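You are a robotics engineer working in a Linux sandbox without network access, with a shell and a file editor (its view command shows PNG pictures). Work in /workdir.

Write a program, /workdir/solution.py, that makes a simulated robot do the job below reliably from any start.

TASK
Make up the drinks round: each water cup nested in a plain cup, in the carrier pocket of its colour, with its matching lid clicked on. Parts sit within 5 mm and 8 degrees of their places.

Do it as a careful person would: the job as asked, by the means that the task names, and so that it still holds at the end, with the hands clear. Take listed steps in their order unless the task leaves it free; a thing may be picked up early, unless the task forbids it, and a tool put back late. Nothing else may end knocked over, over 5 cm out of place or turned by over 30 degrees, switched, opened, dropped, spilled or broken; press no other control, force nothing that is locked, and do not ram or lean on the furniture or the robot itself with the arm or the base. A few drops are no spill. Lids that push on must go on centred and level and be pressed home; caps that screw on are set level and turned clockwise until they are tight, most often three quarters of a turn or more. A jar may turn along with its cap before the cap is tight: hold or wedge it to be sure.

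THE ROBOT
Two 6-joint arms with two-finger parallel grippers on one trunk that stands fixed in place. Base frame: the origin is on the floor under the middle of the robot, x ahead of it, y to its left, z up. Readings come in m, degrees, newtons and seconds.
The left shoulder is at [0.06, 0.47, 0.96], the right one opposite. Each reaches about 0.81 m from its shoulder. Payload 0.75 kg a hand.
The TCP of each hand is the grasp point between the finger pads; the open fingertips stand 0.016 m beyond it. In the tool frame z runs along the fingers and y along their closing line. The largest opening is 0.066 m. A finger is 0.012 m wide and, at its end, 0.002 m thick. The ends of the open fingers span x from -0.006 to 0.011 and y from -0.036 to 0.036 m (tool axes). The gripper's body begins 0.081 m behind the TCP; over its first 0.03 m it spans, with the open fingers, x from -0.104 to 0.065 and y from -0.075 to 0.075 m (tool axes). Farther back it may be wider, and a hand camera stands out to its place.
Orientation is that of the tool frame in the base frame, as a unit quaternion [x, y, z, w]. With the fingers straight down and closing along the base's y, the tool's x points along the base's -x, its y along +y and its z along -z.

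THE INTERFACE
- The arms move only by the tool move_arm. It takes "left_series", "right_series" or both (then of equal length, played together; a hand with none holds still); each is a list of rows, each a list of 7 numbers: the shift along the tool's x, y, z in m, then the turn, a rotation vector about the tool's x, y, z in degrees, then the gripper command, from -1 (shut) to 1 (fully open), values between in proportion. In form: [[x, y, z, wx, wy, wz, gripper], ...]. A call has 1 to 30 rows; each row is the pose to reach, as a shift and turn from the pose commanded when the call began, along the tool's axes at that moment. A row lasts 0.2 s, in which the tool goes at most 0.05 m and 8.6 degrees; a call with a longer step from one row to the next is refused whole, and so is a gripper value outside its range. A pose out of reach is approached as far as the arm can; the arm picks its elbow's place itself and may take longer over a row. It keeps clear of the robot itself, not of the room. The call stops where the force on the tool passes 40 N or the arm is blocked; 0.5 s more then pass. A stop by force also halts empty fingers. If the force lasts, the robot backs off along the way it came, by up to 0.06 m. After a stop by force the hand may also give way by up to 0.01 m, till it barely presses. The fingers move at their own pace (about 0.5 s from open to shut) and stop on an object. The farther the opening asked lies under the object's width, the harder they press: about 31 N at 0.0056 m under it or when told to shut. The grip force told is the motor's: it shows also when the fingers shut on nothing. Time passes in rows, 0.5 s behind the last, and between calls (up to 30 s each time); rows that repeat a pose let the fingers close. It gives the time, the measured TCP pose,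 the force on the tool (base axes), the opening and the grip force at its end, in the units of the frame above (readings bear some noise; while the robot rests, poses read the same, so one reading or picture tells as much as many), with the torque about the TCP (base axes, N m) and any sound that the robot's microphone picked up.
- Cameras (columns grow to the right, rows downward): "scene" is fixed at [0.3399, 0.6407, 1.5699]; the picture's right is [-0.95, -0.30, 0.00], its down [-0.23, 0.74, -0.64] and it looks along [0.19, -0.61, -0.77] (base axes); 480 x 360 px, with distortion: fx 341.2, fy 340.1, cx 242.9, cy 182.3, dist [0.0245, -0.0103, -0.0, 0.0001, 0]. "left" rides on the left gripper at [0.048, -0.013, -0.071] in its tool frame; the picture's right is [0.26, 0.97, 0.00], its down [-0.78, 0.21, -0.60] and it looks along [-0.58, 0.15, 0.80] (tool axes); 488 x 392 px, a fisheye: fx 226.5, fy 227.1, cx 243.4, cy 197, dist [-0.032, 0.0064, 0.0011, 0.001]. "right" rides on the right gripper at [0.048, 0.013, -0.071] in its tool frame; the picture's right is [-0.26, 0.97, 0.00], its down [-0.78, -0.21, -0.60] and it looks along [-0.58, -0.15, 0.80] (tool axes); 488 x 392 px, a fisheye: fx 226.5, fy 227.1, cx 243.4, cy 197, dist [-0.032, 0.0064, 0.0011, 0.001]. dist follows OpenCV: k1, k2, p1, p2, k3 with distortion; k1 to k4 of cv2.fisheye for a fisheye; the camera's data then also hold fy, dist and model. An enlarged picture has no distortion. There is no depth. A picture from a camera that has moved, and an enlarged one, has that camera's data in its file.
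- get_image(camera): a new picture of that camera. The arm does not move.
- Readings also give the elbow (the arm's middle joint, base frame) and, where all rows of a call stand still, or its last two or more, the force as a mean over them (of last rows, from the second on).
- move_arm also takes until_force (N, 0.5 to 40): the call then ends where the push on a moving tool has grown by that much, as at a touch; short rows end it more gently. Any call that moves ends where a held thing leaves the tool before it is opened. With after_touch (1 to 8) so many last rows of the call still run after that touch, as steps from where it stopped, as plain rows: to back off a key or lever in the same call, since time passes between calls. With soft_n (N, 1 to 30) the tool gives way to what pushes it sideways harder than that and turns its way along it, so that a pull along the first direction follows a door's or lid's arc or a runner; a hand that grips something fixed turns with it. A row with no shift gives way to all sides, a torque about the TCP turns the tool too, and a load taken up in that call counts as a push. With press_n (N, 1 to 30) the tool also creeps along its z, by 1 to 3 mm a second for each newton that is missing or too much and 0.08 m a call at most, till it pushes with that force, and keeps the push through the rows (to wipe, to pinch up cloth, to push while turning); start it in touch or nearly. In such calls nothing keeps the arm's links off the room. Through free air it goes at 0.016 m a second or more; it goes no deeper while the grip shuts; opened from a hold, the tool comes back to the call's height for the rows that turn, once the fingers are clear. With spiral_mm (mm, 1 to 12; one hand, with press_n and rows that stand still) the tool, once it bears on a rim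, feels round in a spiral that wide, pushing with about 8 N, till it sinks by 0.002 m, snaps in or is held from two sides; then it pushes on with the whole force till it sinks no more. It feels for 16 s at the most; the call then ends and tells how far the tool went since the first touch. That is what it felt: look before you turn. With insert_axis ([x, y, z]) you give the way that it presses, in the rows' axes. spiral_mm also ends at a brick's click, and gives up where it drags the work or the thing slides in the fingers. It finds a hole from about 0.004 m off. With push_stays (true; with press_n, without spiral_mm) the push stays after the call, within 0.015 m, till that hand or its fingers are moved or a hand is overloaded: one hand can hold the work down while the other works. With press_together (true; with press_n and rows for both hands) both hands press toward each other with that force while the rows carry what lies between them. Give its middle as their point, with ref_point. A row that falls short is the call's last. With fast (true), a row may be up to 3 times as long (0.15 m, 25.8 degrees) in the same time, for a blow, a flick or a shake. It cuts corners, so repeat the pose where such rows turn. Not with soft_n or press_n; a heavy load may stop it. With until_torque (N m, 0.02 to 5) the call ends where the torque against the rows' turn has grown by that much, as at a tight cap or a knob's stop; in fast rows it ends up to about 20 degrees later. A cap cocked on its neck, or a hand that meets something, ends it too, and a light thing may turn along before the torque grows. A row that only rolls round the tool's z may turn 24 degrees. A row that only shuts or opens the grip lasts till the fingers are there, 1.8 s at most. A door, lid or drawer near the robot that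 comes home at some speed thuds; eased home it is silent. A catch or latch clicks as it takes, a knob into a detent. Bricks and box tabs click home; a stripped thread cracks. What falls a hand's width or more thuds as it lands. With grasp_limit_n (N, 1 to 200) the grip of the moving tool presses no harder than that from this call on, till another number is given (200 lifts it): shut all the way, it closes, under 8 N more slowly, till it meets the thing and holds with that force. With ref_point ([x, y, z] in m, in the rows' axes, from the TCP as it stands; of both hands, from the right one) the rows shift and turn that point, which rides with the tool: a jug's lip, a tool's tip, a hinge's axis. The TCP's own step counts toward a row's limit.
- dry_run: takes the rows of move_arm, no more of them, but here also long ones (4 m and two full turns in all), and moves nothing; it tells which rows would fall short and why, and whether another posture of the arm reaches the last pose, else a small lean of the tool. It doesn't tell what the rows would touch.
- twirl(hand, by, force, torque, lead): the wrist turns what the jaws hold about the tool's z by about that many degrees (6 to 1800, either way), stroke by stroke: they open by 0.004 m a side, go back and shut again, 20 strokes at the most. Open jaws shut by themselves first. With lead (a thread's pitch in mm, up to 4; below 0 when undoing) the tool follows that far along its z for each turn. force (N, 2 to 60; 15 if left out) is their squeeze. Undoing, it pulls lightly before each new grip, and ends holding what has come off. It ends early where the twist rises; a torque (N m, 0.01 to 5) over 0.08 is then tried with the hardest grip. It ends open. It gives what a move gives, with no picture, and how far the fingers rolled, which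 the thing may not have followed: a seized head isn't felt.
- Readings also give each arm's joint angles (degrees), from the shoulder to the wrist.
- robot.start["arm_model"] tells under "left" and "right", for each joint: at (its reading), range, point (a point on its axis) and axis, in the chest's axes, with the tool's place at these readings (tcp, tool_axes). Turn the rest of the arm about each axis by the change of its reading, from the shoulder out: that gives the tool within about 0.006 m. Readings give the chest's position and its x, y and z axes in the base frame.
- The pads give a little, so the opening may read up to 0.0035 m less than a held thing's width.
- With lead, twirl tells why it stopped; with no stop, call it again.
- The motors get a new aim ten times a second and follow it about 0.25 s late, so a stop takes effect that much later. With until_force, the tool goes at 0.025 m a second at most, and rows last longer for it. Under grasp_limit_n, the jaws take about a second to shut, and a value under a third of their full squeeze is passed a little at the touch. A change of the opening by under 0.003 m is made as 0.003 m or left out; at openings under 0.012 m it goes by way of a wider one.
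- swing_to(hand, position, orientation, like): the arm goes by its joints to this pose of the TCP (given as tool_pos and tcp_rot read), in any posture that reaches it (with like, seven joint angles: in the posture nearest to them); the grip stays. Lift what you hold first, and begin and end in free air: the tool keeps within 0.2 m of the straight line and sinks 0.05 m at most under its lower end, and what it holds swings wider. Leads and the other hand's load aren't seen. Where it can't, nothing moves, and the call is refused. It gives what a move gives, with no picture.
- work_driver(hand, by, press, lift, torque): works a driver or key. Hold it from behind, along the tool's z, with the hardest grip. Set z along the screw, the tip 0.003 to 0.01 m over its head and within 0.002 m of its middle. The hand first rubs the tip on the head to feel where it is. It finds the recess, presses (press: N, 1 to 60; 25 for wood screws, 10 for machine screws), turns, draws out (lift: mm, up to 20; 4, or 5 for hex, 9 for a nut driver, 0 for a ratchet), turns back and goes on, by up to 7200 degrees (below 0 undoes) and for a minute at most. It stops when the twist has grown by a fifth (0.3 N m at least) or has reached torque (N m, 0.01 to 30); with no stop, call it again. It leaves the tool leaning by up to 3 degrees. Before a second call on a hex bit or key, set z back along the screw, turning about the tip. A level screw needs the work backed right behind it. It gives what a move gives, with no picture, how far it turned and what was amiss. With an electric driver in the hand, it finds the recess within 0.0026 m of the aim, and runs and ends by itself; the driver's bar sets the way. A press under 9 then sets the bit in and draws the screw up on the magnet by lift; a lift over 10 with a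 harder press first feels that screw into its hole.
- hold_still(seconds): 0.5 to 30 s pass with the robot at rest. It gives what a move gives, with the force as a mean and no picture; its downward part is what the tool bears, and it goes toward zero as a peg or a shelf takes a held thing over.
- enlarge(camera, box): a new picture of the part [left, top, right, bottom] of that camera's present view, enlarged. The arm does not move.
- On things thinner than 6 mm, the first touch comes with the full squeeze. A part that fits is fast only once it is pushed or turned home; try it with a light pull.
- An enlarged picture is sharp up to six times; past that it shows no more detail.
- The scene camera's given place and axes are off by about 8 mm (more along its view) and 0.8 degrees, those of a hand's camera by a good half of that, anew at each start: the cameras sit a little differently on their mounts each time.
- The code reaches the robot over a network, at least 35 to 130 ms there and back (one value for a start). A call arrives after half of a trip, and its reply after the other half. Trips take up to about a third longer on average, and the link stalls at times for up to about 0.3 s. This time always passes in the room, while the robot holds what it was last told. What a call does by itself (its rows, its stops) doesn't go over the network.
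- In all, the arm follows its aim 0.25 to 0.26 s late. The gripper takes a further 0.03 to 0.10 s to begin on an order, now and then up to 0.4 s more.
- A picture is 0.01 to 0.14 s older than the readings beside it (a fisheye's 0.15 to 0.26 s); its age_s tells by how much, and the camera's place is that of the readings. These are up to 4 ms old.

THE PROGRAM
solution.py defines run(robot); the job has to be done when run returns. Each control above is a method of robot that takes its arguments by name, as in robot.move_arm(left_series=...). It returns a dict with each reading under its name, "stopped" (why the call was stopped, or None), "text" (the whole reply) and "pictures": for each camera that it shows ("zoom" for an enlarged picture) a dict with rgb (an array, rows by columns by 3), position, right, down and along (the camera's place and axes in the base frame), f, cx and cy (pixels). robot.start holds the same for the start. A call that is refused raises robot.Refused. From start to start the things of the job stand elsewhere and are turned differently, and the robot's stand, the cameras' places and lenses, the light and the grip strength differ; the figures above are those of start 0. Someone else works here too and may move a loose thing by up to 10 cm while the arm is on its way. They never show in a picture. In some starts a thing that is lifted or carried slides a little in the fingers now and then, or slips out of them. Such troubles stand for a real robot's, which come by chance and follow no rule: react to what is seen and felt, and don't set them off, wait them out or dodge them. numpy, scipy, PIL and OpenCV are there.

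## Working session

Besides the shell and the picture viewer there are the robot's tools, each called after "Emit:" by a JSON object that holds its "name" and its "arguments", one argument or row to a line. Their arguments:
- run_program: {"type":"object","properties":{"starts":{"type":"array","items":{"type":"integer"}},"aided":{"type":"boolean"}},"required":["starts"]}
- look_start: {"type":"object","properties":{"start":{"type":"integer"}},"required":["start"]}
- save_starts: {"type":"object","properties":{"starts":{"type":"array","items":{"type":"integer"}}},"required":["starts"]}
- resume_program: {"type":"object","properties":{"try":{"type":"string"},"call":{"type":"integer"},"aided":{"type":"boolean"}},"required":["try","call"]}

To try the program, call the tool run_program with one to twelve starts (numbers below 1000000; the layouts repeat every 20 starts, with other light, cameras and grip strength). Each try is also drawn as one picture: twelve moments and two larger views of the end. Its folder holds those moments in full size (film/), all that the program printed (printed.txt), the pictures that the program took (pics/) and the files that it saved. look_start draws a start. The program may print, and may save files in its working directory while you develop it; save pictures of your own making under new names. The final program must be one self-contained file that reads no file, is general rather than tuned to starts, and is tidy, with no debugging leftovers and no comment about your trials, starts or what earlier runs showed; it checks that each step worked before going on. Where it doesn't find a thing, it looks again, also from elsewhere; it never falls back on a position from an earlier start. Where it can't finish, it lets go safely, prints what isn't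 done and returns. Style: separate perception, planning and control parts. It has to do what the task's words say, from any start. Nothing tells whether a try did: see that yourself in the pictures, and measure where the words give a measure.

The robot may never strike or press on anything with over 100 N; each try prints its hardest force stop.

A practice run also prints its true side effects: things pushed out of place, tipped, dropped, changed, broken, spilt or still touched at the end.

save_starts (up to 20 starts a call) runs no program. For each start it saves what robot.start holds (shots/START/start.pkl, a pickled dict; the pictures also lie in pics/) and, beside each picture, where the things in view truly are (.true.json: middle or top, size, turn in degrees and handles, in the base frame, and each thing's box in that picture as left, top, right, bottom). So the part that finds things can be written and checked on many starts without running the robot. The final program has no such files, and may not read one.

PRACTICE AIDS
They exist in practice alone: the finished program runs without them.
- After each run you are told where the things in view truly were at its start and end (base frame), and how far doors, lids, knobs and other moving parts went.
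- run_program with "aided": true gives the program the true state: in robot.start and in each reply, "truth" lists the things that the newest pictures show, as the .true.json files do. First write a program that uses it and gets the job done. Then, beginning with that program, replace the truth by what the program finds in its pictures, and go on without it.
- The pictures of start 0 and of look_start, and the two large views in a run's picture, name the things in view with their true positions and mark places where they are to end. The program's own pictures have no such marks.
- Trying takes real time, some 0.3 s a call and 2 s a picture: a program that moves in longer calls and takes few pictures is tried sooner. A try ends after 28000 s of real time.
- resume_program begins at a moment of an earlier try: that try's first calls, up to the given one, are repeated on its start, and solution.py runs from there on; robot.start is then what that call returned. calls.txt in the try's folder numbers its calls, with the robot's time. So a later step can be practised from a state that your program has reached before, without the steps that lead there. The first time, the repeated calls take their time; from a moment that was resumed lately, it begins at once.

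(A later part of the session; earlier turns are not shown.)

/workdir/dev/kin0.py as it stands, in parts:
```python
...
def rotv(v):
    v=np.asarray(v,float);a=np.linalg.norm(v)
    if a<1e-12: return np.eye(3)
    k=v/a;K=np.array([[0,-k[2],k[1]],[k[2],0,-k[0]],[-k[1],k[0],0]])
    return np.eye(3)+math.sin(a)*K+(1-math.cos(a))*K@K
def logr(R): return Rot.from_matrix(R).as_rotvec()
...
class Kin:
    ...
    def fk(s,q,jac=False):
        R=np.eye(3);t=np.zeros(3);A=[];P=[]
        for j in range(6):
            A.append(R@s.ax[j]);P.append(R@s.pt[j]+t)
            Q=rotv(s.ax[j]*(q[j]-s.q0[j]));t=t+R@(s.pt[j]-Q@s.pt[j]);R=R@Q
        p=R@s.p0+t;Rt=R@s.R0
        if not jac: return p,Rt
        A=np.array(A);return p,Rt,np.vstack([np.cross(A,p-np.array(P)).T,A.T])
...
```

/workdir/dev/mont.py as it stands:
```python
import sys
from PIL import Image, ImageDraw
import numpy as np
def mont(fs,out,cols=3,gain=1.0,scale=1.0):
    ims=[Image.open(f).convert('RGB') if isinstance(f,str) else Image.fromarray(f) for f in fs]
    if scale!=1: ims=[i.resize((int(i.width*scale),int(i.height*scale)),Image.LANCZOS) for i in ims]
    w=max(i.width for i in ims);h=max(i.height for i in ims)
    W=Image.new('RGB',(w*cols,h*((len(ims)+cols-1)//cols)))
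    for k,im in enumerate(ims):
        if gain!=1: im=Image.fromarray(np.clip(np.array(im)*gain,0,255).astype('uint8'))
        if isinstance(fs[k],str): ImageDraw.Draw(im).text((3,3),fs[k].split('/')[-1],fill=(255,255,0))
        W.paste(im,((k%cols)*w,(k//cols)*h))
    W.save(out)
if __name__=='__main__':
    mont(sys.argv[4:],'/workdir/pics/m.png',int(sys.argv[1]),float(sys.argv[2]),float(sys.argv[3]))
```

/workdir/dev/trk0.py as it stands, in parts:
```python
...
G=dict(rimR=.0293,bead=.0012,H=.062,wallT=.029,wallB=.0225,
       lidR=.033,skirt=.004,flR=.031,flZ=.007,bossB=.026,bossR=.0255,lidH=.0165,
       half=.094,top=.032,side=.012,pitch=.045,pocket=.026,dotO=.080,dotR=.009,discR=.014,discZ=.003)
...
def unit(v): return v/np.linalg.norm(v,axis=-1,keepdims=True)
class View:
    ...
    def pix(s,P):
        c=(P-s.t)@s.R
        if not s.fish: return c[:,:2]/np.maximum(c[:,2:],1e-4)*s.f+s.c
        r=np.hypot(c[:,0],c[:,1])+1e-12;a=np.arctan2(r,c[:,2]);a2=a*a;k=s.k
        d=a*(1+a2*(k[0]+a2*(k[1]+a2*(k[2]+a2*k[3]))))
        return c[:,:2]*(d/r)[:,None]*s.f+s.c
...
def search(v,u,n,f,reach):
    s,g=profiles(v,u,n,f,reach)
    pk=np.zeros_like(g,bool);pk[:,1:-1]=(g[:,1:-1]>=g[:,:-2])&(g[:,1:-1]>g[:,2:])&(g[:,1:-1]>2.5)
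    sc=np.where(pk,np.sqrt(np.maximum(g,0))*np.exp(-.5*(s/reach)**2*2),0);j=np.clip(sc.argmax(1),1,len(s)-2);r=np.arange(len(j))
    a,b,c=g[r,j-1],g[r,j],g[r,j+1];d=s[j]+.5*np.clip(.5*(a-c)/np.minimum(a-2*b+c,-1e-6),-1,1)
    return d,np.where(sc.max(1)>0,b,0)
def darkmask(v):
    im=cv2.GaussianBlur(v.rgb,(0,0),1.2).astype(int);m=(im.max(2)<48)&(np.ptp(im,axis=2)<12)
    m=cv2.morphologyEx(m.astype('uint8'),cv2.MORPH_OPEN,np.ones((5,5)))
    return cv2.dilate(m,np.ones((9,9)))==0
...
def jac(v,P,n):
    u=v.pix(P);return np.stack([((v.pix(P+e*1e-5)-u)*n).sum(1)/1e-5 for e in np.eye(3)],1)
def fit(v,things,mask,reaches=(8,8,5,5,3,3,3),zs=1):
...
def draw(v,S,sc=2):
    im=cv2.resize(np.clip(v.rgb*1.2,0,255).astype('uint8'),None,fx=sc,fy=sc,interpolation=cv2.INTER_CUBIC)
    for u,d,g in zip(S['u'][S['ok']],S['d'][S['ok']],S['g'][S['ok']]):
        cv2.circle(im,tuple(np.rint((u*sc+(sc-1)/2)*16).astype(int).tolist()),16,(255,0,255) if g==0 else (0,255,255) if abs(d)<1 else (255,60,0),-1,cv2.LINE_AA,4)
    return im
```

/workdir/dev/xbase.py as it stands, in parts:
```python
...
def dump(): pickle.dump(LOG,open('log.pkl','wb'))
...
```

View /workdir/pics/m.png

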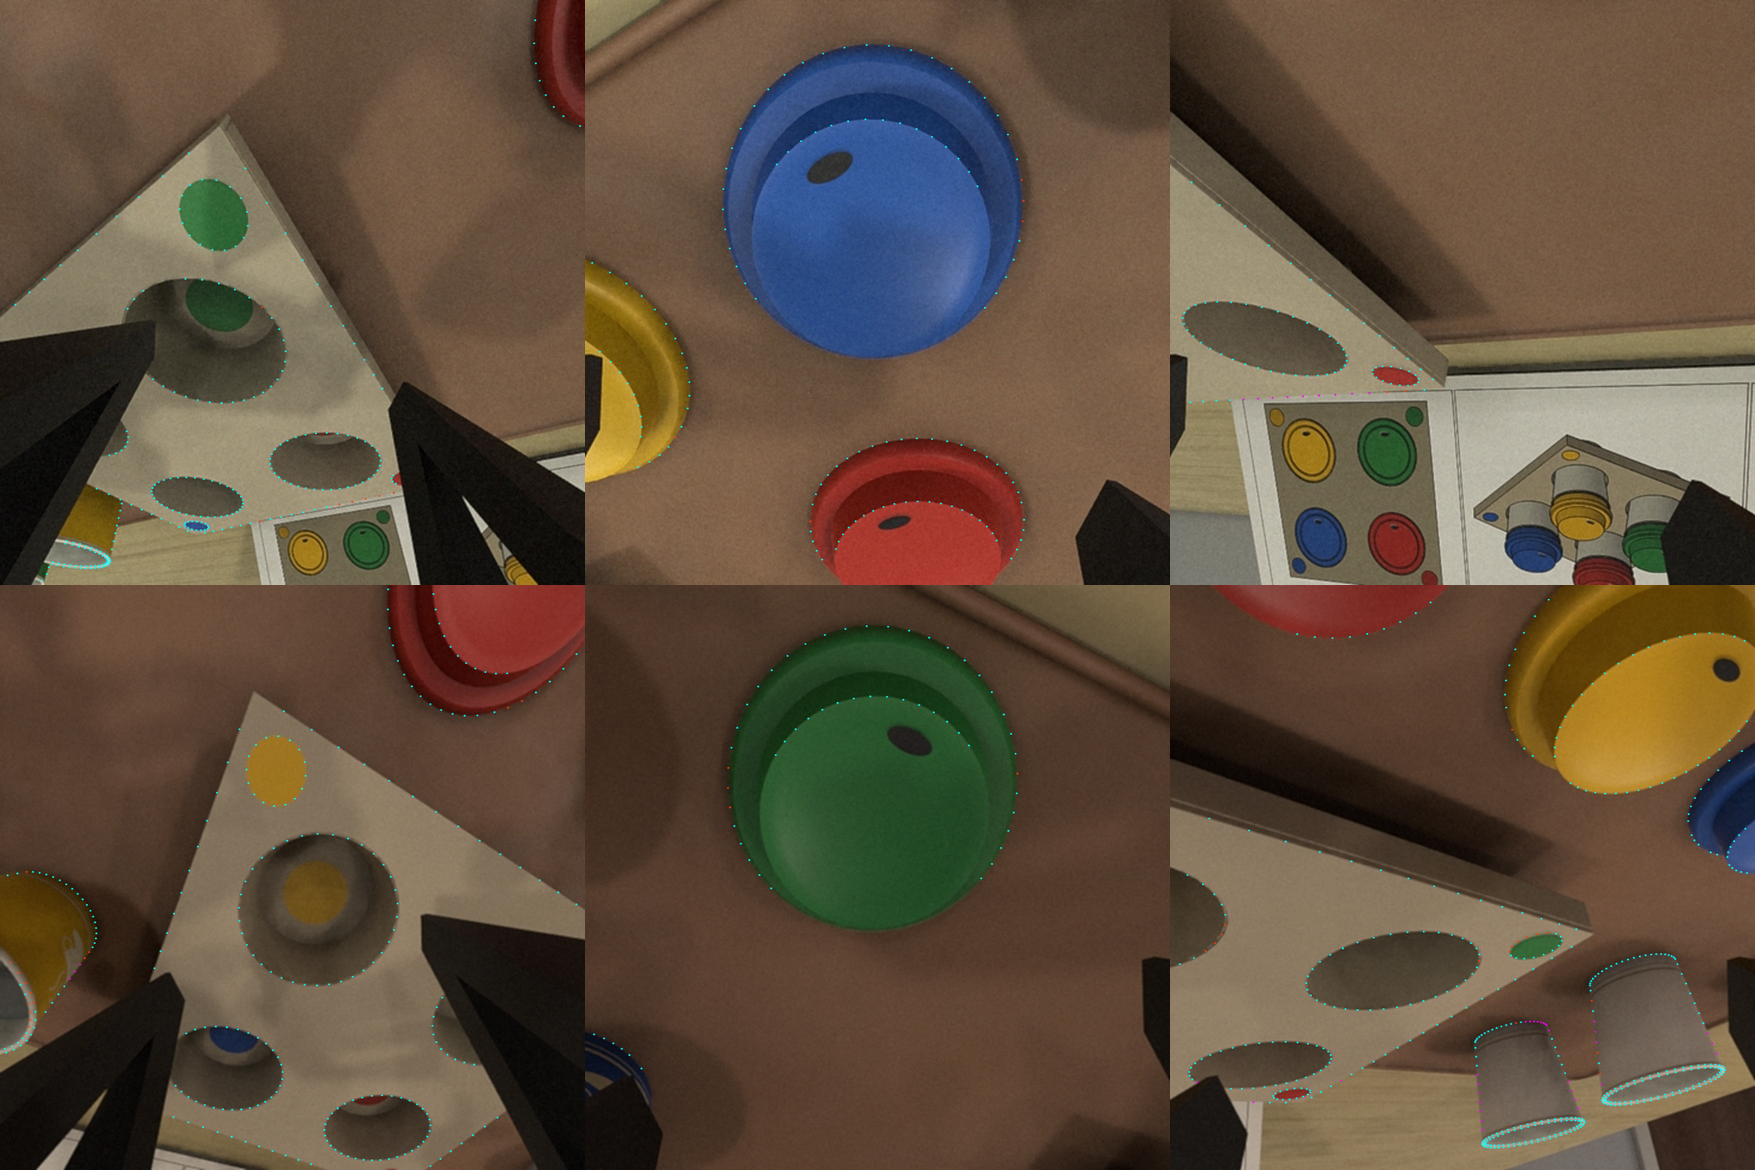

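```bash
cd /workdir; cat > dev/t5.py <<'E'
import sys;sys.path.insert(0,'dev')
from trk0 import *
from t3 import *
res,G1=pickle.load(open('dev/res1.pkl','rb'));G.update(G1)
np.set_printoptions(precision=2,suppress=True,linewidth=200)
jr=[r for r in pickle.load(open('dev/res0.pkl','rb')) if r['tag']=='joint']
for r in jr:
    v=View(r['p']);v.R,v.t=r['R'],r['t'];th=[x for x in res if x['s']==r['s'] and x['tag']=='carrier' and x['h']=='left'][0]['th'];fit(v,th,darkmask(v),(5,5,3,3,3));r['R'],r['t']=v.R,v.t
def rows(r,K):
    v=View(r['p']);tcp=np.array(r['last'][r['h']+'_tool_pos']);dR=r['R']@v.R0.T;dp=dR@(tcp-v.t0)+r['t']-tcp
    p,R,J=K.fk(np.radians(r['q']),True);c=v.t0-tcp
    X=np.array([[0,-c[2],c[1]],[c[2],0,-c[0]],[-c[1],c[0],0]])
    M=np.block([[R,X@R],[np.zeros((3,3)),R]])
    return np.r_[dp,logr(dR)],J,M,p,R
for s in(0,5,10):
  st=pickle.load(open(f'shots/{s}/start.pkl','rb'))
  for h in('left','right'):
    K=Kin(st,h);rs=[r for r in res if r['s']==s and r['h']==h and not r['zoom']]
    D=[rows(r,K) for r in rs];w=np.r_[[1/.0007]*3,[1/.003]*3]
    for mode in(0,1):
        def des(J,M,p,R):
            A=np.hstack([J,M])
            if mode: A=np.hstack([A,J[:,[1,2,4]]*(-J[2,[1,2,4]])/.4,np.eye(6)])
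            return A
        A=np.vstack([des(*d[1:])*w[:,None] for d in D]);y=np.concatenate([d[0]*w for d in D])
        sig=np.r_[[.03]*6,[.004]*3,[.008]*3,([.02]*3+[.003]*3+[.005]*3) if mode else []]
        x=np.linalg.solve(A.T@A+np.diag(1/sig**2),A.T@y);e=((y-A@x).reshape(-1,6)/w)
        print(s,h,mode,'q',np.degrees(x[:6]),'mount',x[6:9]*1000,np.degrees(x[9:12]),np.degrees(x[12:15]),x[15:18]*1000,'rms',e[:,:3].std(0)*1000,np.degrees(e[:,3:].std(0)))
    if h=='left':
        E=np.array([rows(r,K)[0] for r in jr if r['s']==s]);E-=E.mean(0);print('  joint dp',(E[::2,:3]-E[1::2,:3]).T*1000,np.degrees(E[::2,3:]-E[1::2,3:]).T)
E
python3 dev/t5.py; cd runs/005_start10/pics;  python3 - <<'E'
from PIL import Image,ImageDraw
import numpy as np
W=Image.new('RGB',(1952,1568))
for k,f in enumerate(['184_left','181_left','239_right','233_right']):
    im=Image.open(f+'.png');a=(np.array(im)/255.)**.55*255
    im=Image.fromarray(a.astype('uint8')).resize((976,784),Image.BICUBIC);d=ImageDraw.Draw(im)
    for x in range(0,488,50): d.line([(2*x,0),(2*x,784)],fill=(0,255,255),width=1);d.text((2*x+2,2),str(x))
    for y in range(0,392,50): d.line([(0,2*y),(976,2*y)],fill=(0,255,255),width=1);d.text((2,2*y+2),str(y))
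    W.paste(im,((k%2)*976,(k//2)*784))
W.save('/workdir/pics/m.png')
E
```

```text
0 left 0 q [ 0.05  0.07 -0.07 -0.22 -0.24 -1.53] mount [2.93 2.14 4.11] [-0.19 -0.05  0.08] [] [] rms [0.13 0.44 0.28] [0.08 0.08 0.08]
0 left 1 q [ 0.14 -0.14  0.12 -0.24 -0.03 -1.75] mount [2.82 2.76 3.68] [-0.16 -0.03  0.09] [ 0.1  -0.08 -0.34] [ 1.06 -0.36 -0.27] rms [0.08 0.3  0.22] [0.06 0.04 0.08]
  joint dp [[ 1.42 -0.2   0.68  0.49  1.1   0.02]
 [ 1.72 -0.1  -0.21  0.13 -0.39 -0.14]
 [-0.2   1.61  2.74 -0.5   2.36 -0.08]] [[ 0.04  0.   -0.16  0.15 -0.33  0.13]
 [ 0.09 -0.09 -0.12 -0.27 -0.31 -0.04]
 [ 0.23  0.02 -0.01  0.03 -0.05 -0.04]]
0 right 0 q [-0.13 -0.3   0.33  0.37 -1.4  -3.8 ] mount [-0.87 -3.41  8.38] [-0.09  0.02 -0.24] [] [] rms [0.24 0.3  0.53] [0.06 0.1  0.11]
0 right 1 q [-0.14 -0.26  0.46  0.34 -1.55 -3.8 ] mount [-0.16 -2.46  8.26] [-0.02 -0.01 -0.25] [ 0.01 -0.22  0.01] [ 0.39 -0.56  0.16] rms [0.22 0.29 0.52] [0.05 0.09 0.1 ]
5 left 0 q [ 0.84  0.32 -0.45 -2.6   0.67 -1.21] mount [-6.36  1.42  1.52] [-0.26  0.26  0.09] [] [] rms [0.38 0.52 0.85] [0.05 0.11 0.03]
5 left 1 q [ 0.98  0.44 -0.26 -2.63  0.63 -1.3 ] mount [-3.92  1.56 -0.18] [-0.3   0.12  0.09] [-0.09 -0.03 -0.17] [ 3.28 -1.74  0.11] rms [0.22 0.25 0.36] [0.04 0.09 0.03]
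  joint dp [[ 1.01 -0.1   0.1   0.57  1.49  0.3 ]
 [ 1.   -0.66 -0.12  1.12 -0.81  0.53]
 [-0.14  2.38  0.64  0.25  0.65  0.22]] [[-0.03 -0.27 -0.03  0.24 -0.51  0.07]
 [ 0.01 -0.02  0.04 -0.19 -0.32 -0.03]
 [ 0.1   0.02 -0.14 -0.06 -0.09 -0.04]]
5 right 0 q [ 0.23  0.02  0.02 -1.26  0.48  2.99] mount [ 0.89 -0.09  5.7 ] [0.01 0.19 0.22] [] [] rms [0.39 0.36 0.4 ] [0.11 0.13 0.11]
5 right 1 q [ 0.25  0.06  0.17 -1.17  0.49  3.08] mount [ 1.66 -0.9   5.24] [-0.09  0.09  0.24] [-0.06 -0.07  0.02] [1.02 1.06 0.03] rms [0.22 0.28 0.33] [0.1  0.11 0.12]
10 left 0 q [ 0.33  0.32 -0.45 -1.25  0.43 -0.99] mount [-6.98  4.26 -0.64] [-0.01  0.16  0.04] [] [] rms [0.45 0.7  0.57] [0.07 0.07 0.06]
10 left 1 q [ 0.46  0.23  0.01 -1.19  0.14 -0.98] mount [-4.25  3.84 -1.91] [-0.14  0.11  0.04] [-0.04 -0.02 -0.22] [ 4.26 -0.86  0.89] rms [0.18 0.25 0.33] [0.05 0.07 0.05]
  joint dp [[ 0.22  0.49  0.32  0.24  0.66  0.12]
 [ 0.4   0.12 -0.08  0.25 -0.34  0.69]
 [-0.11  1.15  0.24 -0.63  0.07  0.08]] [[-0.14  0.07 -0.    0.03 -0.17  0.05]
 [-0.18 -0.12  0.09  0.02  0.12 -0.04]
 [ 0.1  -0.04 -0.08 -0.05 -0.12  0.07]]
10 right 0 q [-0.16 -0.28  0.49  0.46 -0.01 -1.14] mount [ 2.15  2.93 -2.89] [ 0.1  -0.11 -0.11] [] [] rms [0.38 0.4  0.42] [0.05 0.1  0.11]
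10 right 1 q [-0.13  0.06  0.37  0.34 -0.07 -1.25] mount [ 2.62  3.09 -2.73] [ 0.2  -0.14 -0.12] [-0.15  0.21 -0.32] [0.43 0.14 1.74] rms [0.28 0.36 0.41] [0.05 0.08 0.08]
```

View /workdir/pics/m.png

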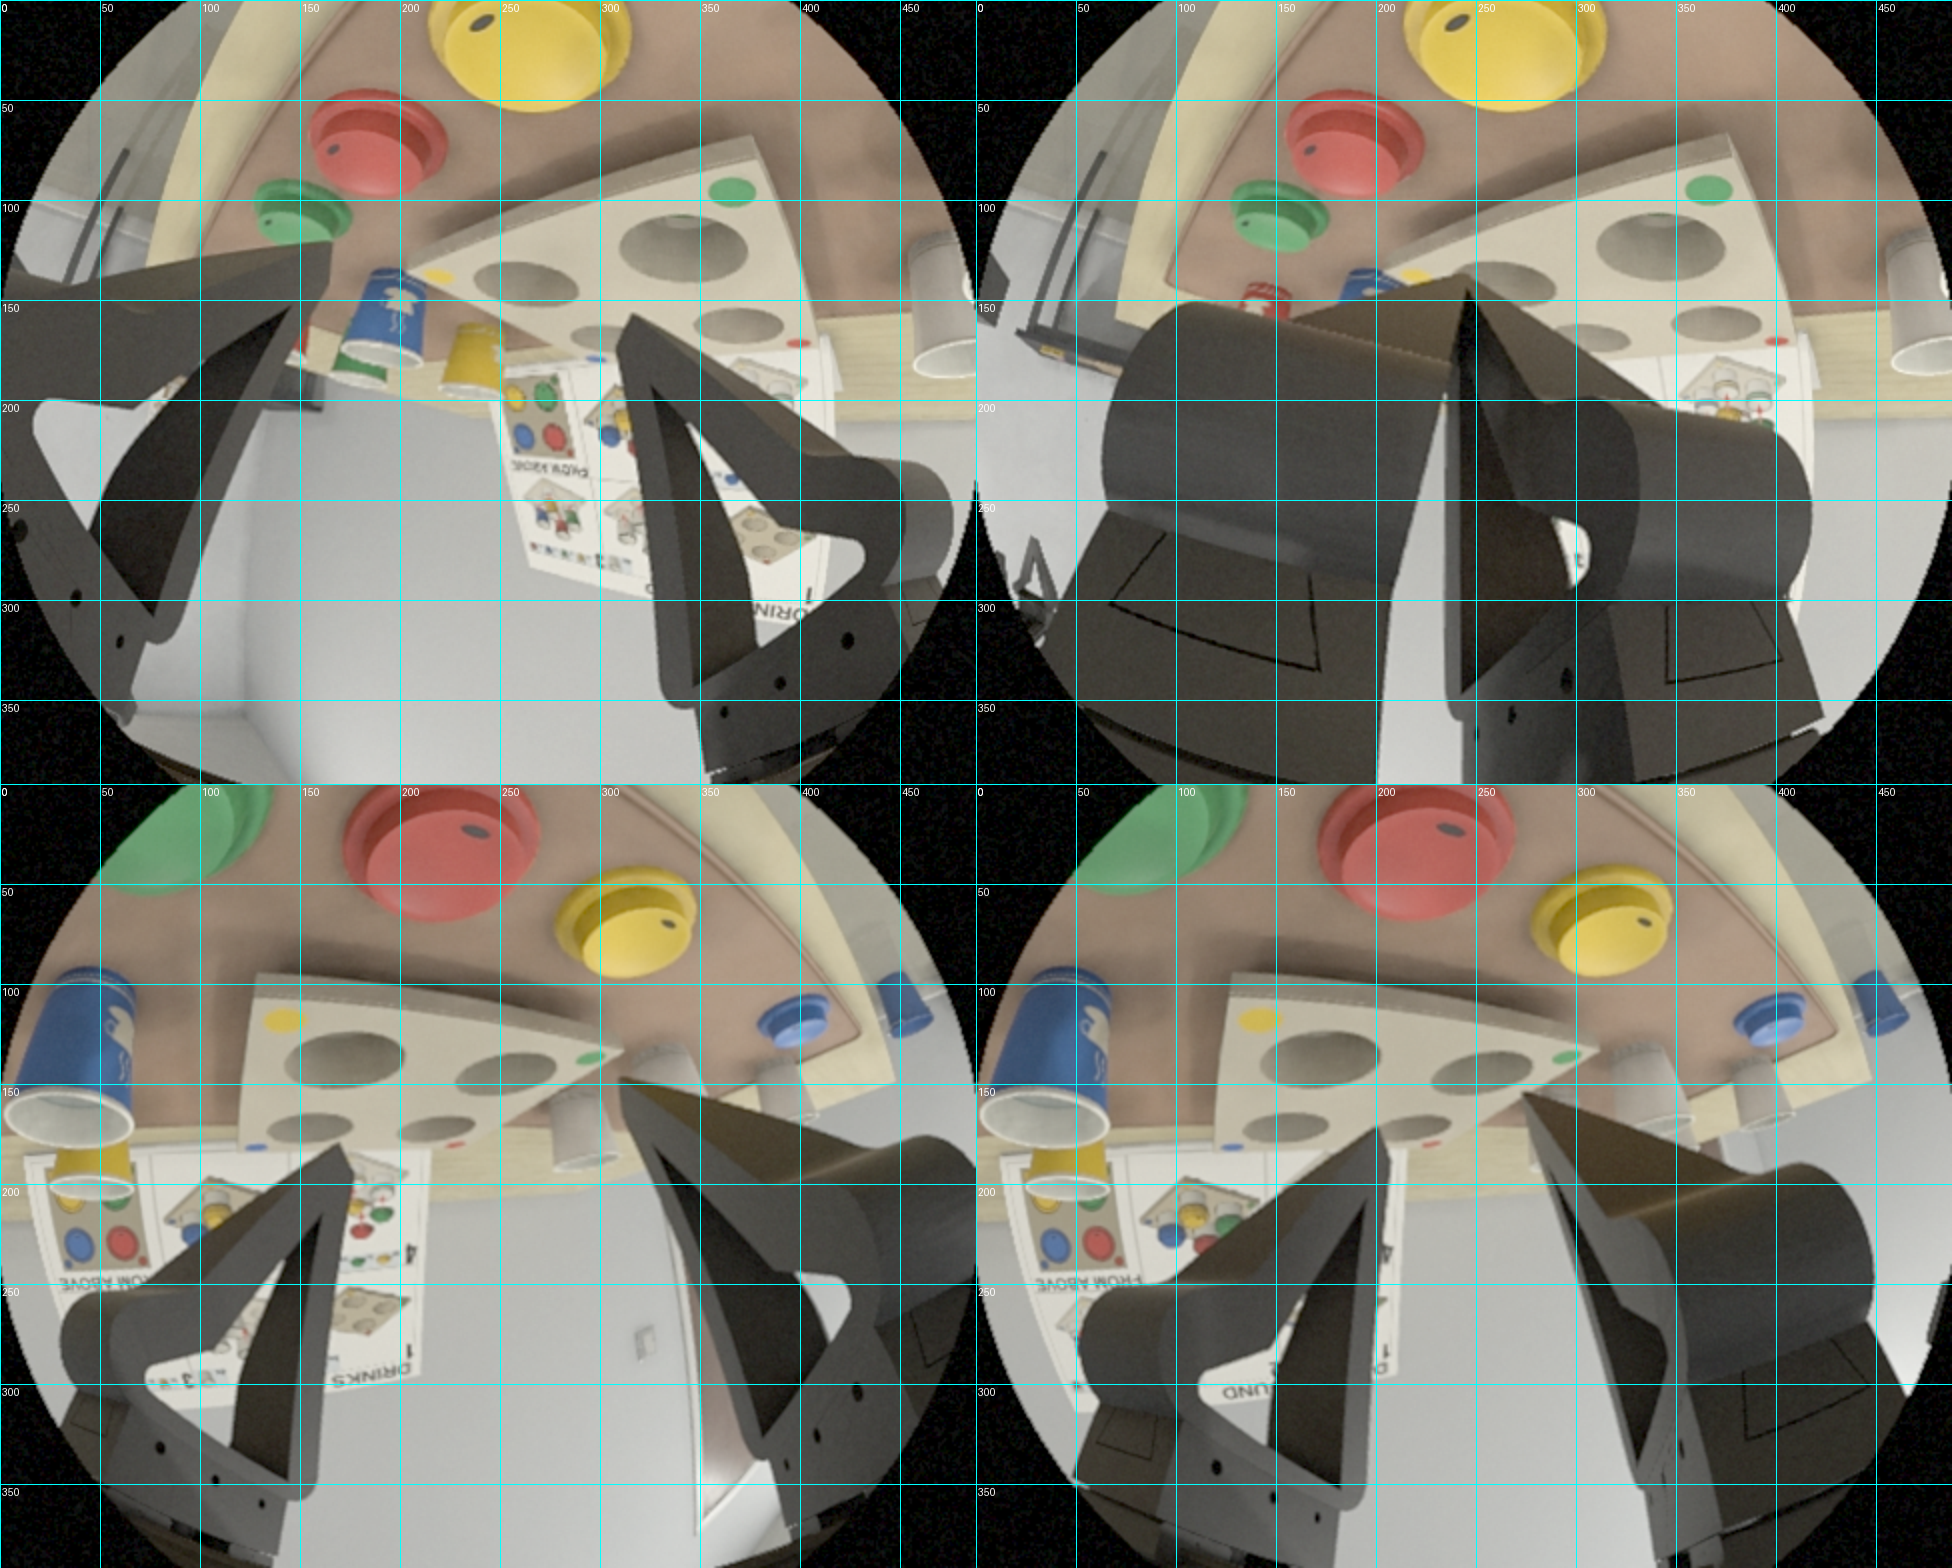

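```bash
cd /workdir; cat > dev/t6.py <<'E'
import sys;sys.path.insert(0,'dev')
from trk0 import *
import pickle
from mont import mont
from scipy.optimize import least_squares
np.set_printoptions(precision=1,suppress=True,linewidth=200)
def toolview(p,r,h):
    v=View(p);R=Rot.from_quat(r[h+'_tcp_rot']).as_matrix();v.R=R.T@v.R;v.t=R.T@(v.t-r[h+'_tool_pos']);return v
data=[]
for s in range(20):
    st=pickle.load(open(f'shots/{s}/start.pkl','rb'))
    for h in('left','right'): data.append([s,h,toolview(st['pictures'][h],st,h),st[h+'_opening']])
nom={h:(np.mean([d[2].t for d in data if d[1]==h],0),Rot.from_matrix([d[2].R for d in data if d[1]==h]).mean().as_matrix()) for h in('left','right')}
print({h:(nom[h][0]*1000,nom[h][1]*100) for h in nom},np.std([d[2].t for d in data if d[1]=='left'],0)*1000, [ (d[2].f[0],*d[2].c) for d in data[:8:2]])
for s in(0,5,10):
    log=pickle.load(open(f'runs/005_start{s}/log.pkl','rb'))
    for r in log[1:]:
        if 'left_tool_pos' in r: last=r
        if r['tag']['tag']=='fingers' and r['pictures']:
            h=r['tag']['h'];data.append([s,h,View(r['pictures'][h]),last[h+'_opening']])
for d in data: d[2].t,d[2].R=nom[d[1]][0].copy(),nom[d[1]][1].copy()
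v=[d[2] for d in data if d[0]==10 and d[1]=='left'][0];v.t=v.t+[-.00425,.0038,-.0019]
def tri(obs):
    return least_squares(lambda P:np.concatenate([v.pix((P+[0,y,0])[None])[0]-u for y,u in obs]),[0,0,0.]).x*1000
print('A',tri([(-.033,(165,121)),(.033,(316,157)),(0,(246,137))]))
print('B',tri([(-.033,(164,142)),(.033,(309,172))]))
print('C',tri([(-.033,(86,314)),(.033,(331,345))]))
print('hole tip',tri([(-.033,(145,153)),(.033,(326,192))]))
print('hole base',tri([(-.033,(77,306)),(.033,(346,343)),(0,(243,346))]))
print('knee+',tri([(.033,(403,227)),(0,(298,198))]))
pickle.dump((data,nom),open('dev/fing.pkl','wb'))
E
python3 dev/t6.py
```

```text
{'left': (array([ 48. , -13. , -70.3]), array([[ 25.6, -77.6, -57.7],
       [ 96.7,  20.5,  15.3],
       [ -0. , -59.7,  80.2]])), 'right': (array([ 47.7,  12.9, -69.8]), array([[-25.6, -77.5, -57.7],
       [ 96.7, -20.6, -15.3],
       [  0. , -59.7,  80.2]]))} [0.4 0.4 0.2] [(np.float64(226.5), np.float64(243.4), np.float64(197.0)), (np.float64(226.5), np.float64(243.4), np.float64(197.0)), (np.float64(226.5), np.float64(243.4), np.float64(197.0)), (np.float64(226.5), np.float64(243.4), np.float64(197.0))]
A [11.1 -0.1 13.9]
B [ 1.7 -0.1 14.8]
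C [-11.5  -1.8 -57.3]
hole tip [ 6.6 -0.6 -7.1]
hole base [ -3.6   0.8 -58.8]
knee+ [ 21.1   7.8 -37.8]
```

```bash
cd /workdir; cat > dev/t7.py <<'E'
import sys;sys.path.insert(0,'dev')
from trk0 import *
import pickle
from mont import mont
np.set_printoptions(precision=2,suppress=True,linewidth=200)
data,nom=pickle.load(open('dev/fing.pkl','rb'))
data=[d for d in data if d[3]>.03]
for d in data:
    v=d[2];v.feat[5]=-cv2.GaussianBlur(v.rgb.astype(np.float32),(0,0),.7).max(2);v.t=np.array([.048,-.013 if d[1]=='left' else .013,-.071])
F=np.array([.011,0,.0155, .001,0,.0155, -.010,-.001,-.050, .011,.001,.0155, .021,.009,-.030, .011,.001,.0155,.021,.009,-.030])
def pts(F,h,op):
    A,B,C,An,Dn,Af,Df=F.reshape(-1,3);P=[];T=[];I=[];N=[]
    for sg in(-1,1):
        near=(sg<0)==(h=='left');mid=(A+B+C+Dn)/4
        for k,(a,b,n) in enumerate([(A,B,6),(B,C,24),(An,Dn,16) if near else (Af,Df,16)]):
            if k==2 and op<.06: continue
            if k<2 and near and op<.045: continue
            t=np.linspace(.2,.8,n) if k==0 else np.linspace(.05,.95,n)
            f=lambda X:(X+[0,op/2,0])*[1,sg,1]
            P.append(f(a+np.outer(t,b-a)));T.append(np.tile(unit((b-a)*[1,sg,1]),(n,1)));I.append(np.tile(f((C if k!=1 else Dn)),(n,1)));N+=[k+3*near]*n
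    return np.vstack(P),np.vstack(T),np.vstack(I),np.array(N)
def meas(d,reach):
    v=d[2];P,T,I,N=pts(F,d[1],d[3]);u=v.pix(P);t=unit(v.pix(P+T*1e-4)-u);n=np.stack([t[:,1],-t[:,0]],1)
    n*=-np.sign(((v.pix(P+(I-P)*.01)-u)*n).sum(1))[:,None]
    e,g=search(v,u,n,np.full(len(u),5),reach);return P,u,n,e,g,N
cams={}
for d in data: cams.setdefault((d[0],d[1]),[]).append(d)
X={k:np.zeros(6) for k in cams};sig=np.r_[[.003]*3,[.004]*3];F0=F.copy()
for it,reach in enumerate([25,25,20,15,15,10,10,8,6,6,4,4,3,3,3,3]):
    H=np.zeros((len(F),)*2);b=np.zeros(len(F));back={};st=[]
    for k,ds in cams.items():
        Hc=np.diag(1/sig**2);bc=-X[k]/sig**2;Bm=np.zeros((6,len(F)))
        for d in ds:
            v=d[2];P,u,n,e,g,N=meas(d,reach);A=jac(v,P,n);Jc=-np.hstack([A,np.cross(P-v.t,A)])
            J=np.stack([((pts(F+1e-5*x,d[1],d[3])[0]-P)*A).sum(1)/1e-5 for x in np.eye(len(F))],1)
            w=np.clip(g/10,0,1)/(1+(e/(reach/3))**2);st.append(np.c_[N,e][g>4])
            Hc=Hc+Jc.T@(Jc*w[:,None]);bc=bc+Jc.T@(w*e);Bm+=Jc.T@(J*w[:,None]);H+=J.T@(J*w[:,None]);b+=J.T@(w*e)
        Hi=np.linalg.inv(Hc);H-=Bm.T@Hi@Bm;b-=Bm.T@Hi@bc;back[k]=(Hi,Bm,bc)
    pr=np.full(len(F),1/.002**2);pr[[2,8,11,14,17,20]]=1/.00001**2;pr[[2]]=1/.001**2
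    x=np.linalg.solve(H+np.diag(pr),b+pr*(F0-F));F=F+x
    for k,(Hi,Bm,bc) in back.items():
        y=Hi@(bc-Bm@x);X[k]+=y
        for d in cams[k]: d[2].t=d[2].t+y[:3];d[2].R=rotv(y[3:])@d[2].R
st=np.vstack(st);print(F.reshape(-1,3)*1000,[(np.median(st[st[:,0]==k,1]).round(2).item(),np.median(abs(st[st[:,0]==k,1])).round(2).item()) for k in range(6)])
for k in cams:
    if k[0] in(0,5,10): print(k,X[k][:3]*1000,np.degrees(X[k][3:]))
for h in nom:
    Y=np.array([X[k] for k in X if k[1]==h]);print(h,Y.mean(0)*1000,Y.std(0)*1000)
ims=[]
for d in [data[i] for i in(0,3,8,41,42,44)]:
    P,u,n,e,g,N=meas(d,3);ims.append(draw(d[2],dict(u=u,d=e,g=g,ok=np.ones(len(u),bool))))
mont(ims,'pics/m.png',3,1.2,.6)
pickle.dump((data,F),open('dev/fing2.pkl','wb'))
E
python3 dev/t7.py
```

```text
[[ 11.06   0.01  15.04]
 [  0.09  -0.17  14.66]
 [-22.91   6.1  -50.  ]
 [ 10.48  -0.75  15.5 ]
 [ 19.48  19.06 -30.  ]
 [ 10.06  -0.43  15.5 ]
 [ 19.61  17.83 -30.  ]] [(0.01, 0.12), (0.01, 0.1), (-0.0, 0.11), (-0.02, 0.14), (-0.01, 0.11), (0.0, 0.14)]
(0, 'left') [3.62 2.13 3.46] [-0.13 -0.19 -0.2 ]
(0, 'right') [-1.3  -3.7   8.49] [ 0.03 -0.44 -0.12]
(5, 'left') [-3.87  0.43  0.2 ] [-0.23 -0.01 -0.21]
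(5, 'right') [ 3.7  -1.84  5.01] [ 0.17  0.33 -0.42]
(10, 'left') [-4.52  4.14 -1.28] [-0.18 -0.33  0.28]
(10, 'right') [ 5.46  2.62 -2.7 ] [ 0.15  0.29 -0.15]
left [ 0.71  0.33 -0.01 -1.08 -0.15 -0.64] [3.78 2.62 4.38 2.48 2.75 2.54]
right [ 1.33 -0.29 -0.92 -0.18  0.19 -0.54] [4.35 3.34 5.36 3.42 3.03 2.77]
```

View /workdir/pics/m.png

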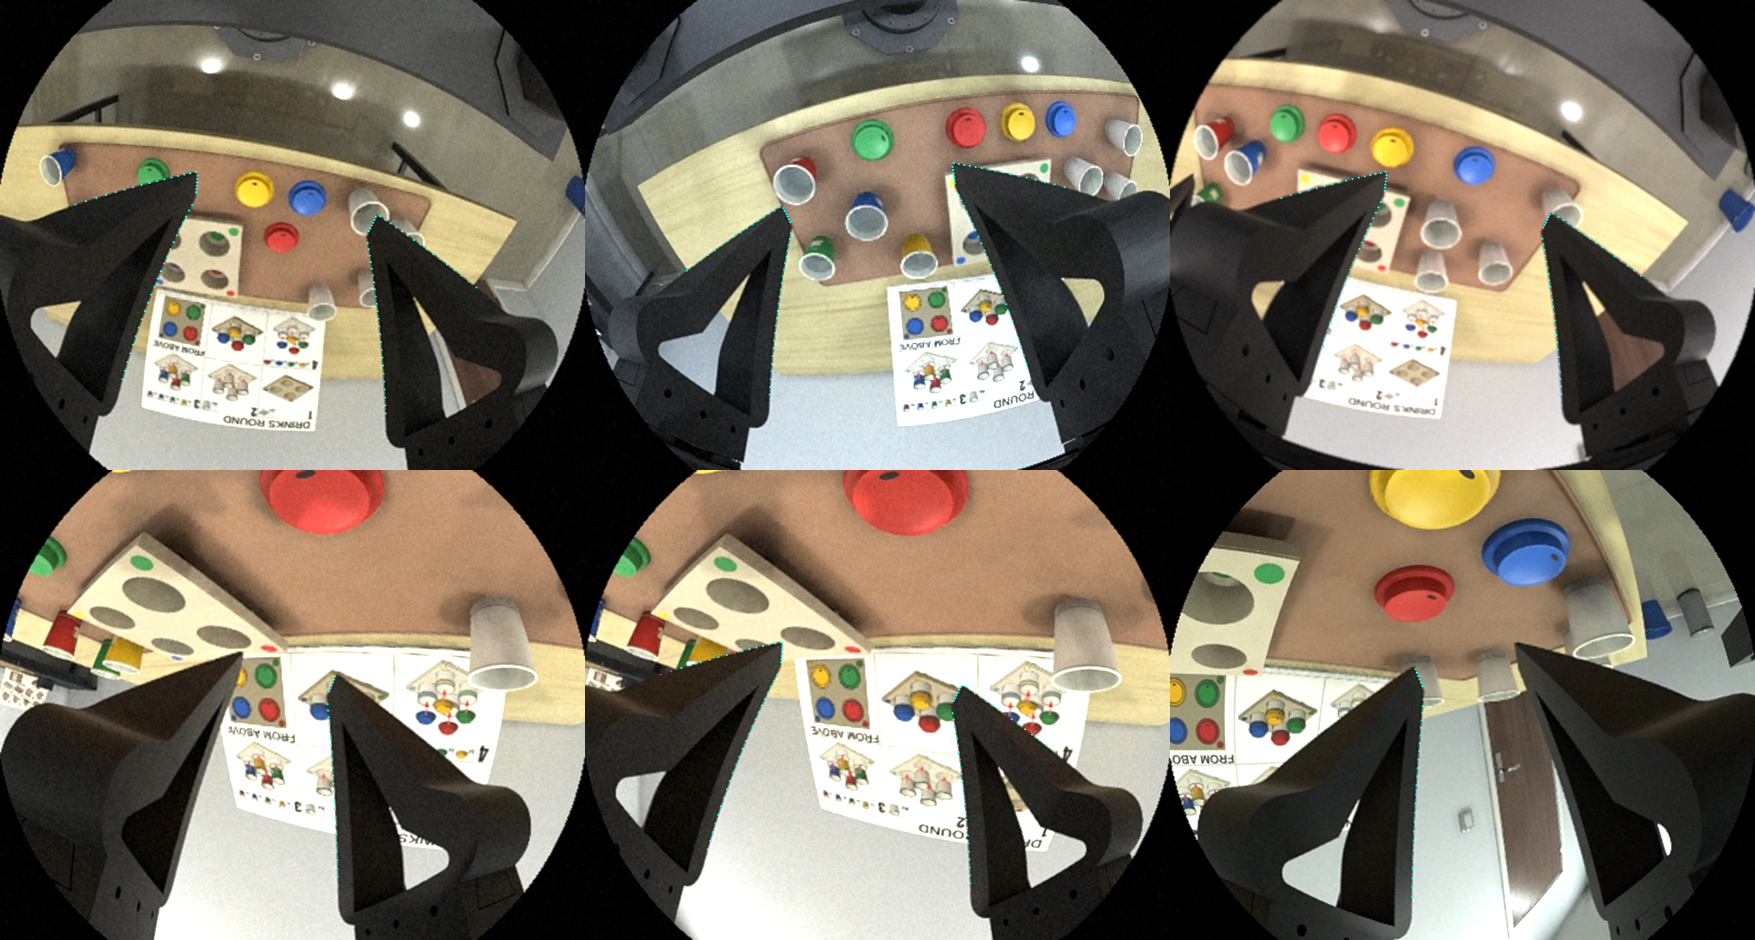

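```bash
cd /workdir; cat > dev/t8.py <<'E'
import sys;sys.path.insert(0,'dev')
from kin0 import *
import pickle
np.set_printoptions(precision=2,suppress=True,linewidth=200)
ALL=[]
for s in(0,5,10):
  log=pickle.load(open(f'runs/005_start{s}/log.pkl','rb'))
  for h in('left','right'):
    K=Kin(log[0],h);D=[];pq=None
    for r in log[1:]:
        if 'left_tool_pos' in r and r['tag']['h']==h:
            q=np.radians(r[h+'_joint angles'])[Kin.USED];p,R,J=K.fk(q,True)
            tau=J.T@np.r_[r[h+'_ft_force'],r[h+'_wrist_torque']]
            w=p-.2*R[:,2]-K.shoulder;el=np.array(r[h+'_elbow'])-K.shoulder;t=p-K.shoulder
            rr=[np.hypot(*el[:2])*np.sign(el[:2]@t[:2]),np.hypot(*w[:2]),np.hypot(*t[:2])]
            if pq is not None: D.append((q-r['tag']['qc'],tau,q-pq,rr,r['tag']['tag'],q))
            pq=q
    e=np.array([d[0] for d in D]);tau=np.array([d[1] for d in D]);ok=np.array([abs(d[5][4])>.3 for d in D])
    print(s,h,'K',[round(1/np.polyfit(tau[ok,j],e[ok,j],1)[0],1).item() for j in range(6)],'off',np.degrees([np.polyfit(tau[ok,j],e[ok,j],1)[1] for j in range(6)]))
    ALL+=[(s,h)+d for d in D]
for j in(0,1,2,4):
  for sg in(1,-1):
    D=[d for d in ALL if d[4][j]*sg>np.radians(1.0) and d[6][:1]!='j']
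    e=np.degrees([d[2][j] for d in D]);ta=np.array([d[3][j] for d in D]);rr=np.array([d[5] for d in D])
    g={0:rr[:,2],1:(rr[:,0]+rr[:,1]+rr[:,2]*.5)/2.5,2:(rr[:,1]+rr[:,2])/2-rr[:,0],4:rr[:,2]-rr[:,1]}[j]
    c=np.polyfit(g,e,1);c2=np.polyfit(g,ta,1)
    print(j,sg,len(D),'lag fit',c,'rms',(e-np.polyval(c,g)).std().round(2),'mean',e.mean().round(2),'g',g.min().round(2),g.max().round(2),'tau fit',c2,(ta-np.polyval(c2,g)).std().round(2),'per arm',np.array([np.mean([x for x,d in zip(e-np.polyval(c,g),D) if d[:2]==(s,h)]) for s in(0,5,10) for h in('left','right')]))
E
python3 dev/t8.py
```

```text
0 left K [680.3, 29785.7, 5474.6, 846.7, 1604.1, 135.0] off [ 0.01  1.51  0.14 -0.06  0.23  0.03]
0 right K [617.0, 246.5, 535.1, 226.2, -3315.5, 134.5] off [ 0.01  1.06  0.27 -0.11  0.13  0.15]
5 left K [1350.5, -109610.3, 1172.5, 76.5, 3038.2, 60.5] off [ 0.    1.36  0.23 -0.02  0.12  0.08]
5 right K [217.2, 195.5, 420.1, 171.1, 8768.6, -27.7] off [-0.    0.93  0.29  0.14  0.01 -0.03]
10 left K [2171.6, 392.1, 1100.2, 2917.0, 3192.1, 61.2] off [ 0.02  1.47  0.54 -0.05  0.05  0.04]
10 right K [231.6, 227.6, 336.3, 232.7, -617.6, -220.5] off [-0.04  0.67  0.33 -0.01  0.2  -0.04]
0 1 40 lag fit [ 0.52 -0.45] rms 0.15 mean -0.17 g 0.33 0.74 tau fit [-0.07 -0.13] 0.3 per arm [-0.13  0.02  0.02  0.06 -0.03  0.02]
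0 -1 31 lag fit [-1.09  0.66] rms 0.29 mean 0.22 g 0.26 0.65 tau fit [0.18 0.1 ] 0.23 per arm [ 0.2  -0.03 -0.03 -0.14  0.14 -0.25]
1 1 60 lag fit [ 1.37 -0.24] rms 0.24 mean 0.26 g 0.18 0.5 tau fit [ 3.83 -1.71] 2.01 per arm [ 0.15  0.09 -0.03  0.05 -0.07 -0.14]
1 -1 53 lag fit [4.8  0.59] rms 0.41 mean 1.85 g 0.11 0.48 tau fit [5.03 0.1 ] 1.61 per arm [ 0.08  0.08 -0.1   0.07  0.   -0.19]
2 1 64 lag fit [0.04 0.02] rms 0.39 mean 0.03 g 0.23 0.37 tau fit [-1.1  -2.09] 1.36 per arm [ 0.03 -0.07 -0.   -0.13  0.12  0.06]
2 -1 58 lag fit [1.68 0.4 ] rms 0.5 mean 0.93 g 0.24 0.37 tau fit [24.54 -4.14] 1.53 per arm [-0.17 -0.11  0.09 -0.19  0.26  0.1 ]
4 1 56 lag fit [ 1.03 -0.38] rms 0.35 mean -0.3 g -0.01 0.16 tau fit [1.09 1.1 ] 1.85 per arm [ 0.09  0.08 -0.15  0.04 -0.11  0.06]
4 -1 73 lag fit [0.53 0.2 ] rms 0.29 mean 0.25 g -0.01 0.16 tau fit [ 0.5  -0.27] 1.72 per arm [-0.13 -0.01 -0.04  0.1  -0.07  0.12]
```

```bash
cd /workdir; cat > dev/t8.py <<'E'
import sys;sys.path.insert(0,'dev')
from kin0 import *
import pickle
np.set_printoptions(precision=1,suppress=True,linewidth=200)
for s in(0,10):
  log=pickle.load(open(f'runs/005_start{s}/log.pkl','rb'));h='left';K=Kin(log[0],h)
  for j in(0,1,2,4):
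    D=[]
    for r in log[1:]:
        if 'left_tool_pos' in r and r['tag']['tag']=='j%d'%j:
            q=np.radians(r[h+'_joint angles'])[Kin.USED];p,R,J=K.fk(q,True)
            D.append((np.degrees(q-r['tag']['qc']),J.T@np.r_[r[h+'_ft_force'],r[h+'_wrist_torque']],r[h+'_ft_force'],r[h+'_wrist_torque']))
    print(s,j,'e  ',np.array([d[0][j] for d in D]));print('    tau',np.array([d[1][j] for d in D]))
  print(np.array([d[2] for d in D]).T,np.array([d[3] for d in D]).T*10)
E
python3 dev/t8.py
```

```text
0 0 e   [-0.2 -0.2 -0.2 -0.2  0.2 -0.   0.   0.   0.1 -0.   0.1  0.1 -0.1 -0.   0.  -0.1]
    tau [-0.5 -0.9 -0.  -0.4  0.4  0.6 -0.1  0.7 -0.1 -0.1  0.1  0.4 -0.5 -0.5 -0.   0.2]
0 1 e   [0.8 1.  0.8 0.8 1.2 1.5 1.8 2.1 2.4 2.7 3.  3.1 2.8 2.5 2.1 1.8]
    tau [-1.1  2.1 -1.8  0.2  2.8 -2.   1.7  1.2 -1.7 -1.1  3.9  2.  -1.1  1.1 -1.9 -1.7]
0 2 e   [ 0.8  0.9  0.4  0.3  0.8 -0.5 -0.2  0.5  0.6 -0.1  0.2  0.5  0.3 -0.   0.   0.4]
    tau [-3.5 -4.   4.5 -3.6  3.8  0.5 -3.  -3.6  4.5 -0.7 -1.3  4.  -3.5 -0.4 -0.4 -3.7]
0 4 e   [ 0.2  0.3  0.4  0.   0.7  0.9  1.3  1.   0.6 -0.2  0.4  0.8  0.5  0.6  0.7  0.2]
    tau [ 0.   2.3  1.6  1.6 -1.7 -0.3  3.7 -0.2 -2.2 -2.7  3.   3.1  2.3  2.7  3.2 -0.1]
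[[ -0.7 -12.4  -7.6  -8.5   8.9   2.5 -18.7   1.9  11.3  14.5 -15.1 -15.5 -11.3 -13.3 -16.4   0.3]
 [  1.7   9.3   6.7   7.7  -6.1  -1.1  13.3  -1.1  -8.3 -10.9  11.   11.9   9.4  11.2  12.1   0.1]
 [  0.7  -0.2  -0.9  -0.6   2.5   1.9  -1.6   1.6   2.8   0.8  -2.7  -1.5  -2.   -2.   -1.7  -0.7]] [[-1.4 -1.  -0.1 -2.4  2.5  2.6 -1.8  1.4  1.7  1.2 -1.8 -1.5 -1.9 -1.  -0.9 -1.5]
 [-0.9 -2.  -1.5 -2.1  2.1  2.4 -1.3  3.3  2.9  2.6 -1.8 -0.9 -1.3 -3.1 -2.7 -1.4]
 [ 0.  -0.2 -0.1  0.  -0.1 -0.1 -0.2  0.   0.1 -0.1 -0.2 -0.2  0.2 -0.1 -0.2 -0.3]]
10 0 e   [-0.1 -0.  -0.1 -0.1  0.2 -0.   0.1  0.2  0.1  0.3  0.2  0.1 -0.  -0.1 -0.2 -0.2]
    tau [-0.4  0.1 -0.1 -0.3  0.1 -0.7  0.1 -0.4  0.6  0.3 -0.3  0.4 -0.3 -0.1  0.8  0.1]
10 1 e   [0.9 0.8 0.7 0.8 1.2 1.5 1.8 2.1 2.4 2.8 3.  3.3 3.  2.6 2.2 1.9]
    tau [-1.8 -0.2  0.3 -3.4  0.6 -1.3  0.3 -1.7  0.   1.2  2.9  2.7  2.4  3.3 -0.8 -0.4]
10 2 e   [0.5 0.6 0.2 0.4 0.7 0.8 1.  0.3 0.6 0.7 1.  0.9 0.5 0.  0.5 1. ]
    tau [-1.8 -1.   0.1 -3.3  1.8  1.3  3.4  2.5  2.6 -1.1  3.2  3.4 -1.1  3.1 -3.  -3.5]
10 4 e   [-0.2 -0.6 -0.3 -0.2  0.1  0.4  0.8  0.4  0.2 -0.1  0.1  0.3  0.2  0.9  0.1  0.2]
    tau [-0.3 -1.3  1.6  1.4 -0.3  0.2  0.8 -0.2 -1.3 -1.8 -0.9  0.3  1.6  2.2 -1.6 -1.5]
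[[  2.3   9.7 -11.1  -8.4   3.7   1.1  -1.1   3.6  11.1  13.8   8.7   0.2 -11.  -15.5  11.1  10. ]
 [ -1.9  -6.    8.    7.1  -3.2  -0.7   2.   -2.8  -7.9 -11.1  -6.3  -1.9   9.2  12.9  -8.3  -7.5]
 [ -1.8  -1.   -1.4  -1.7   0.3  -0.5  -1.1  -0.3  -0.1  -0.4   0.2  -0.5  -0.5  -0.1   1.5   0.5]] [[-1.  -0.5 -1.7 -1.4  2.2  1.5  1.6  2.5  1.6  2.3  2.1  2.7 -1.5 -2.2  1.3  0.7]
 [-2.5  0.3 -3.  -2.7  2.6  3.   3.2  2.5  2.7  1.9  3.   2.1 -1.  -1.5  2.9  1.5]
 [ 0.1  0.1 -0.2 -0.2 -0.1  0.1  0.2  0.   0.1 -0.2  0.  -0.2  0.1  0.1 -0.3  0.5]]
```

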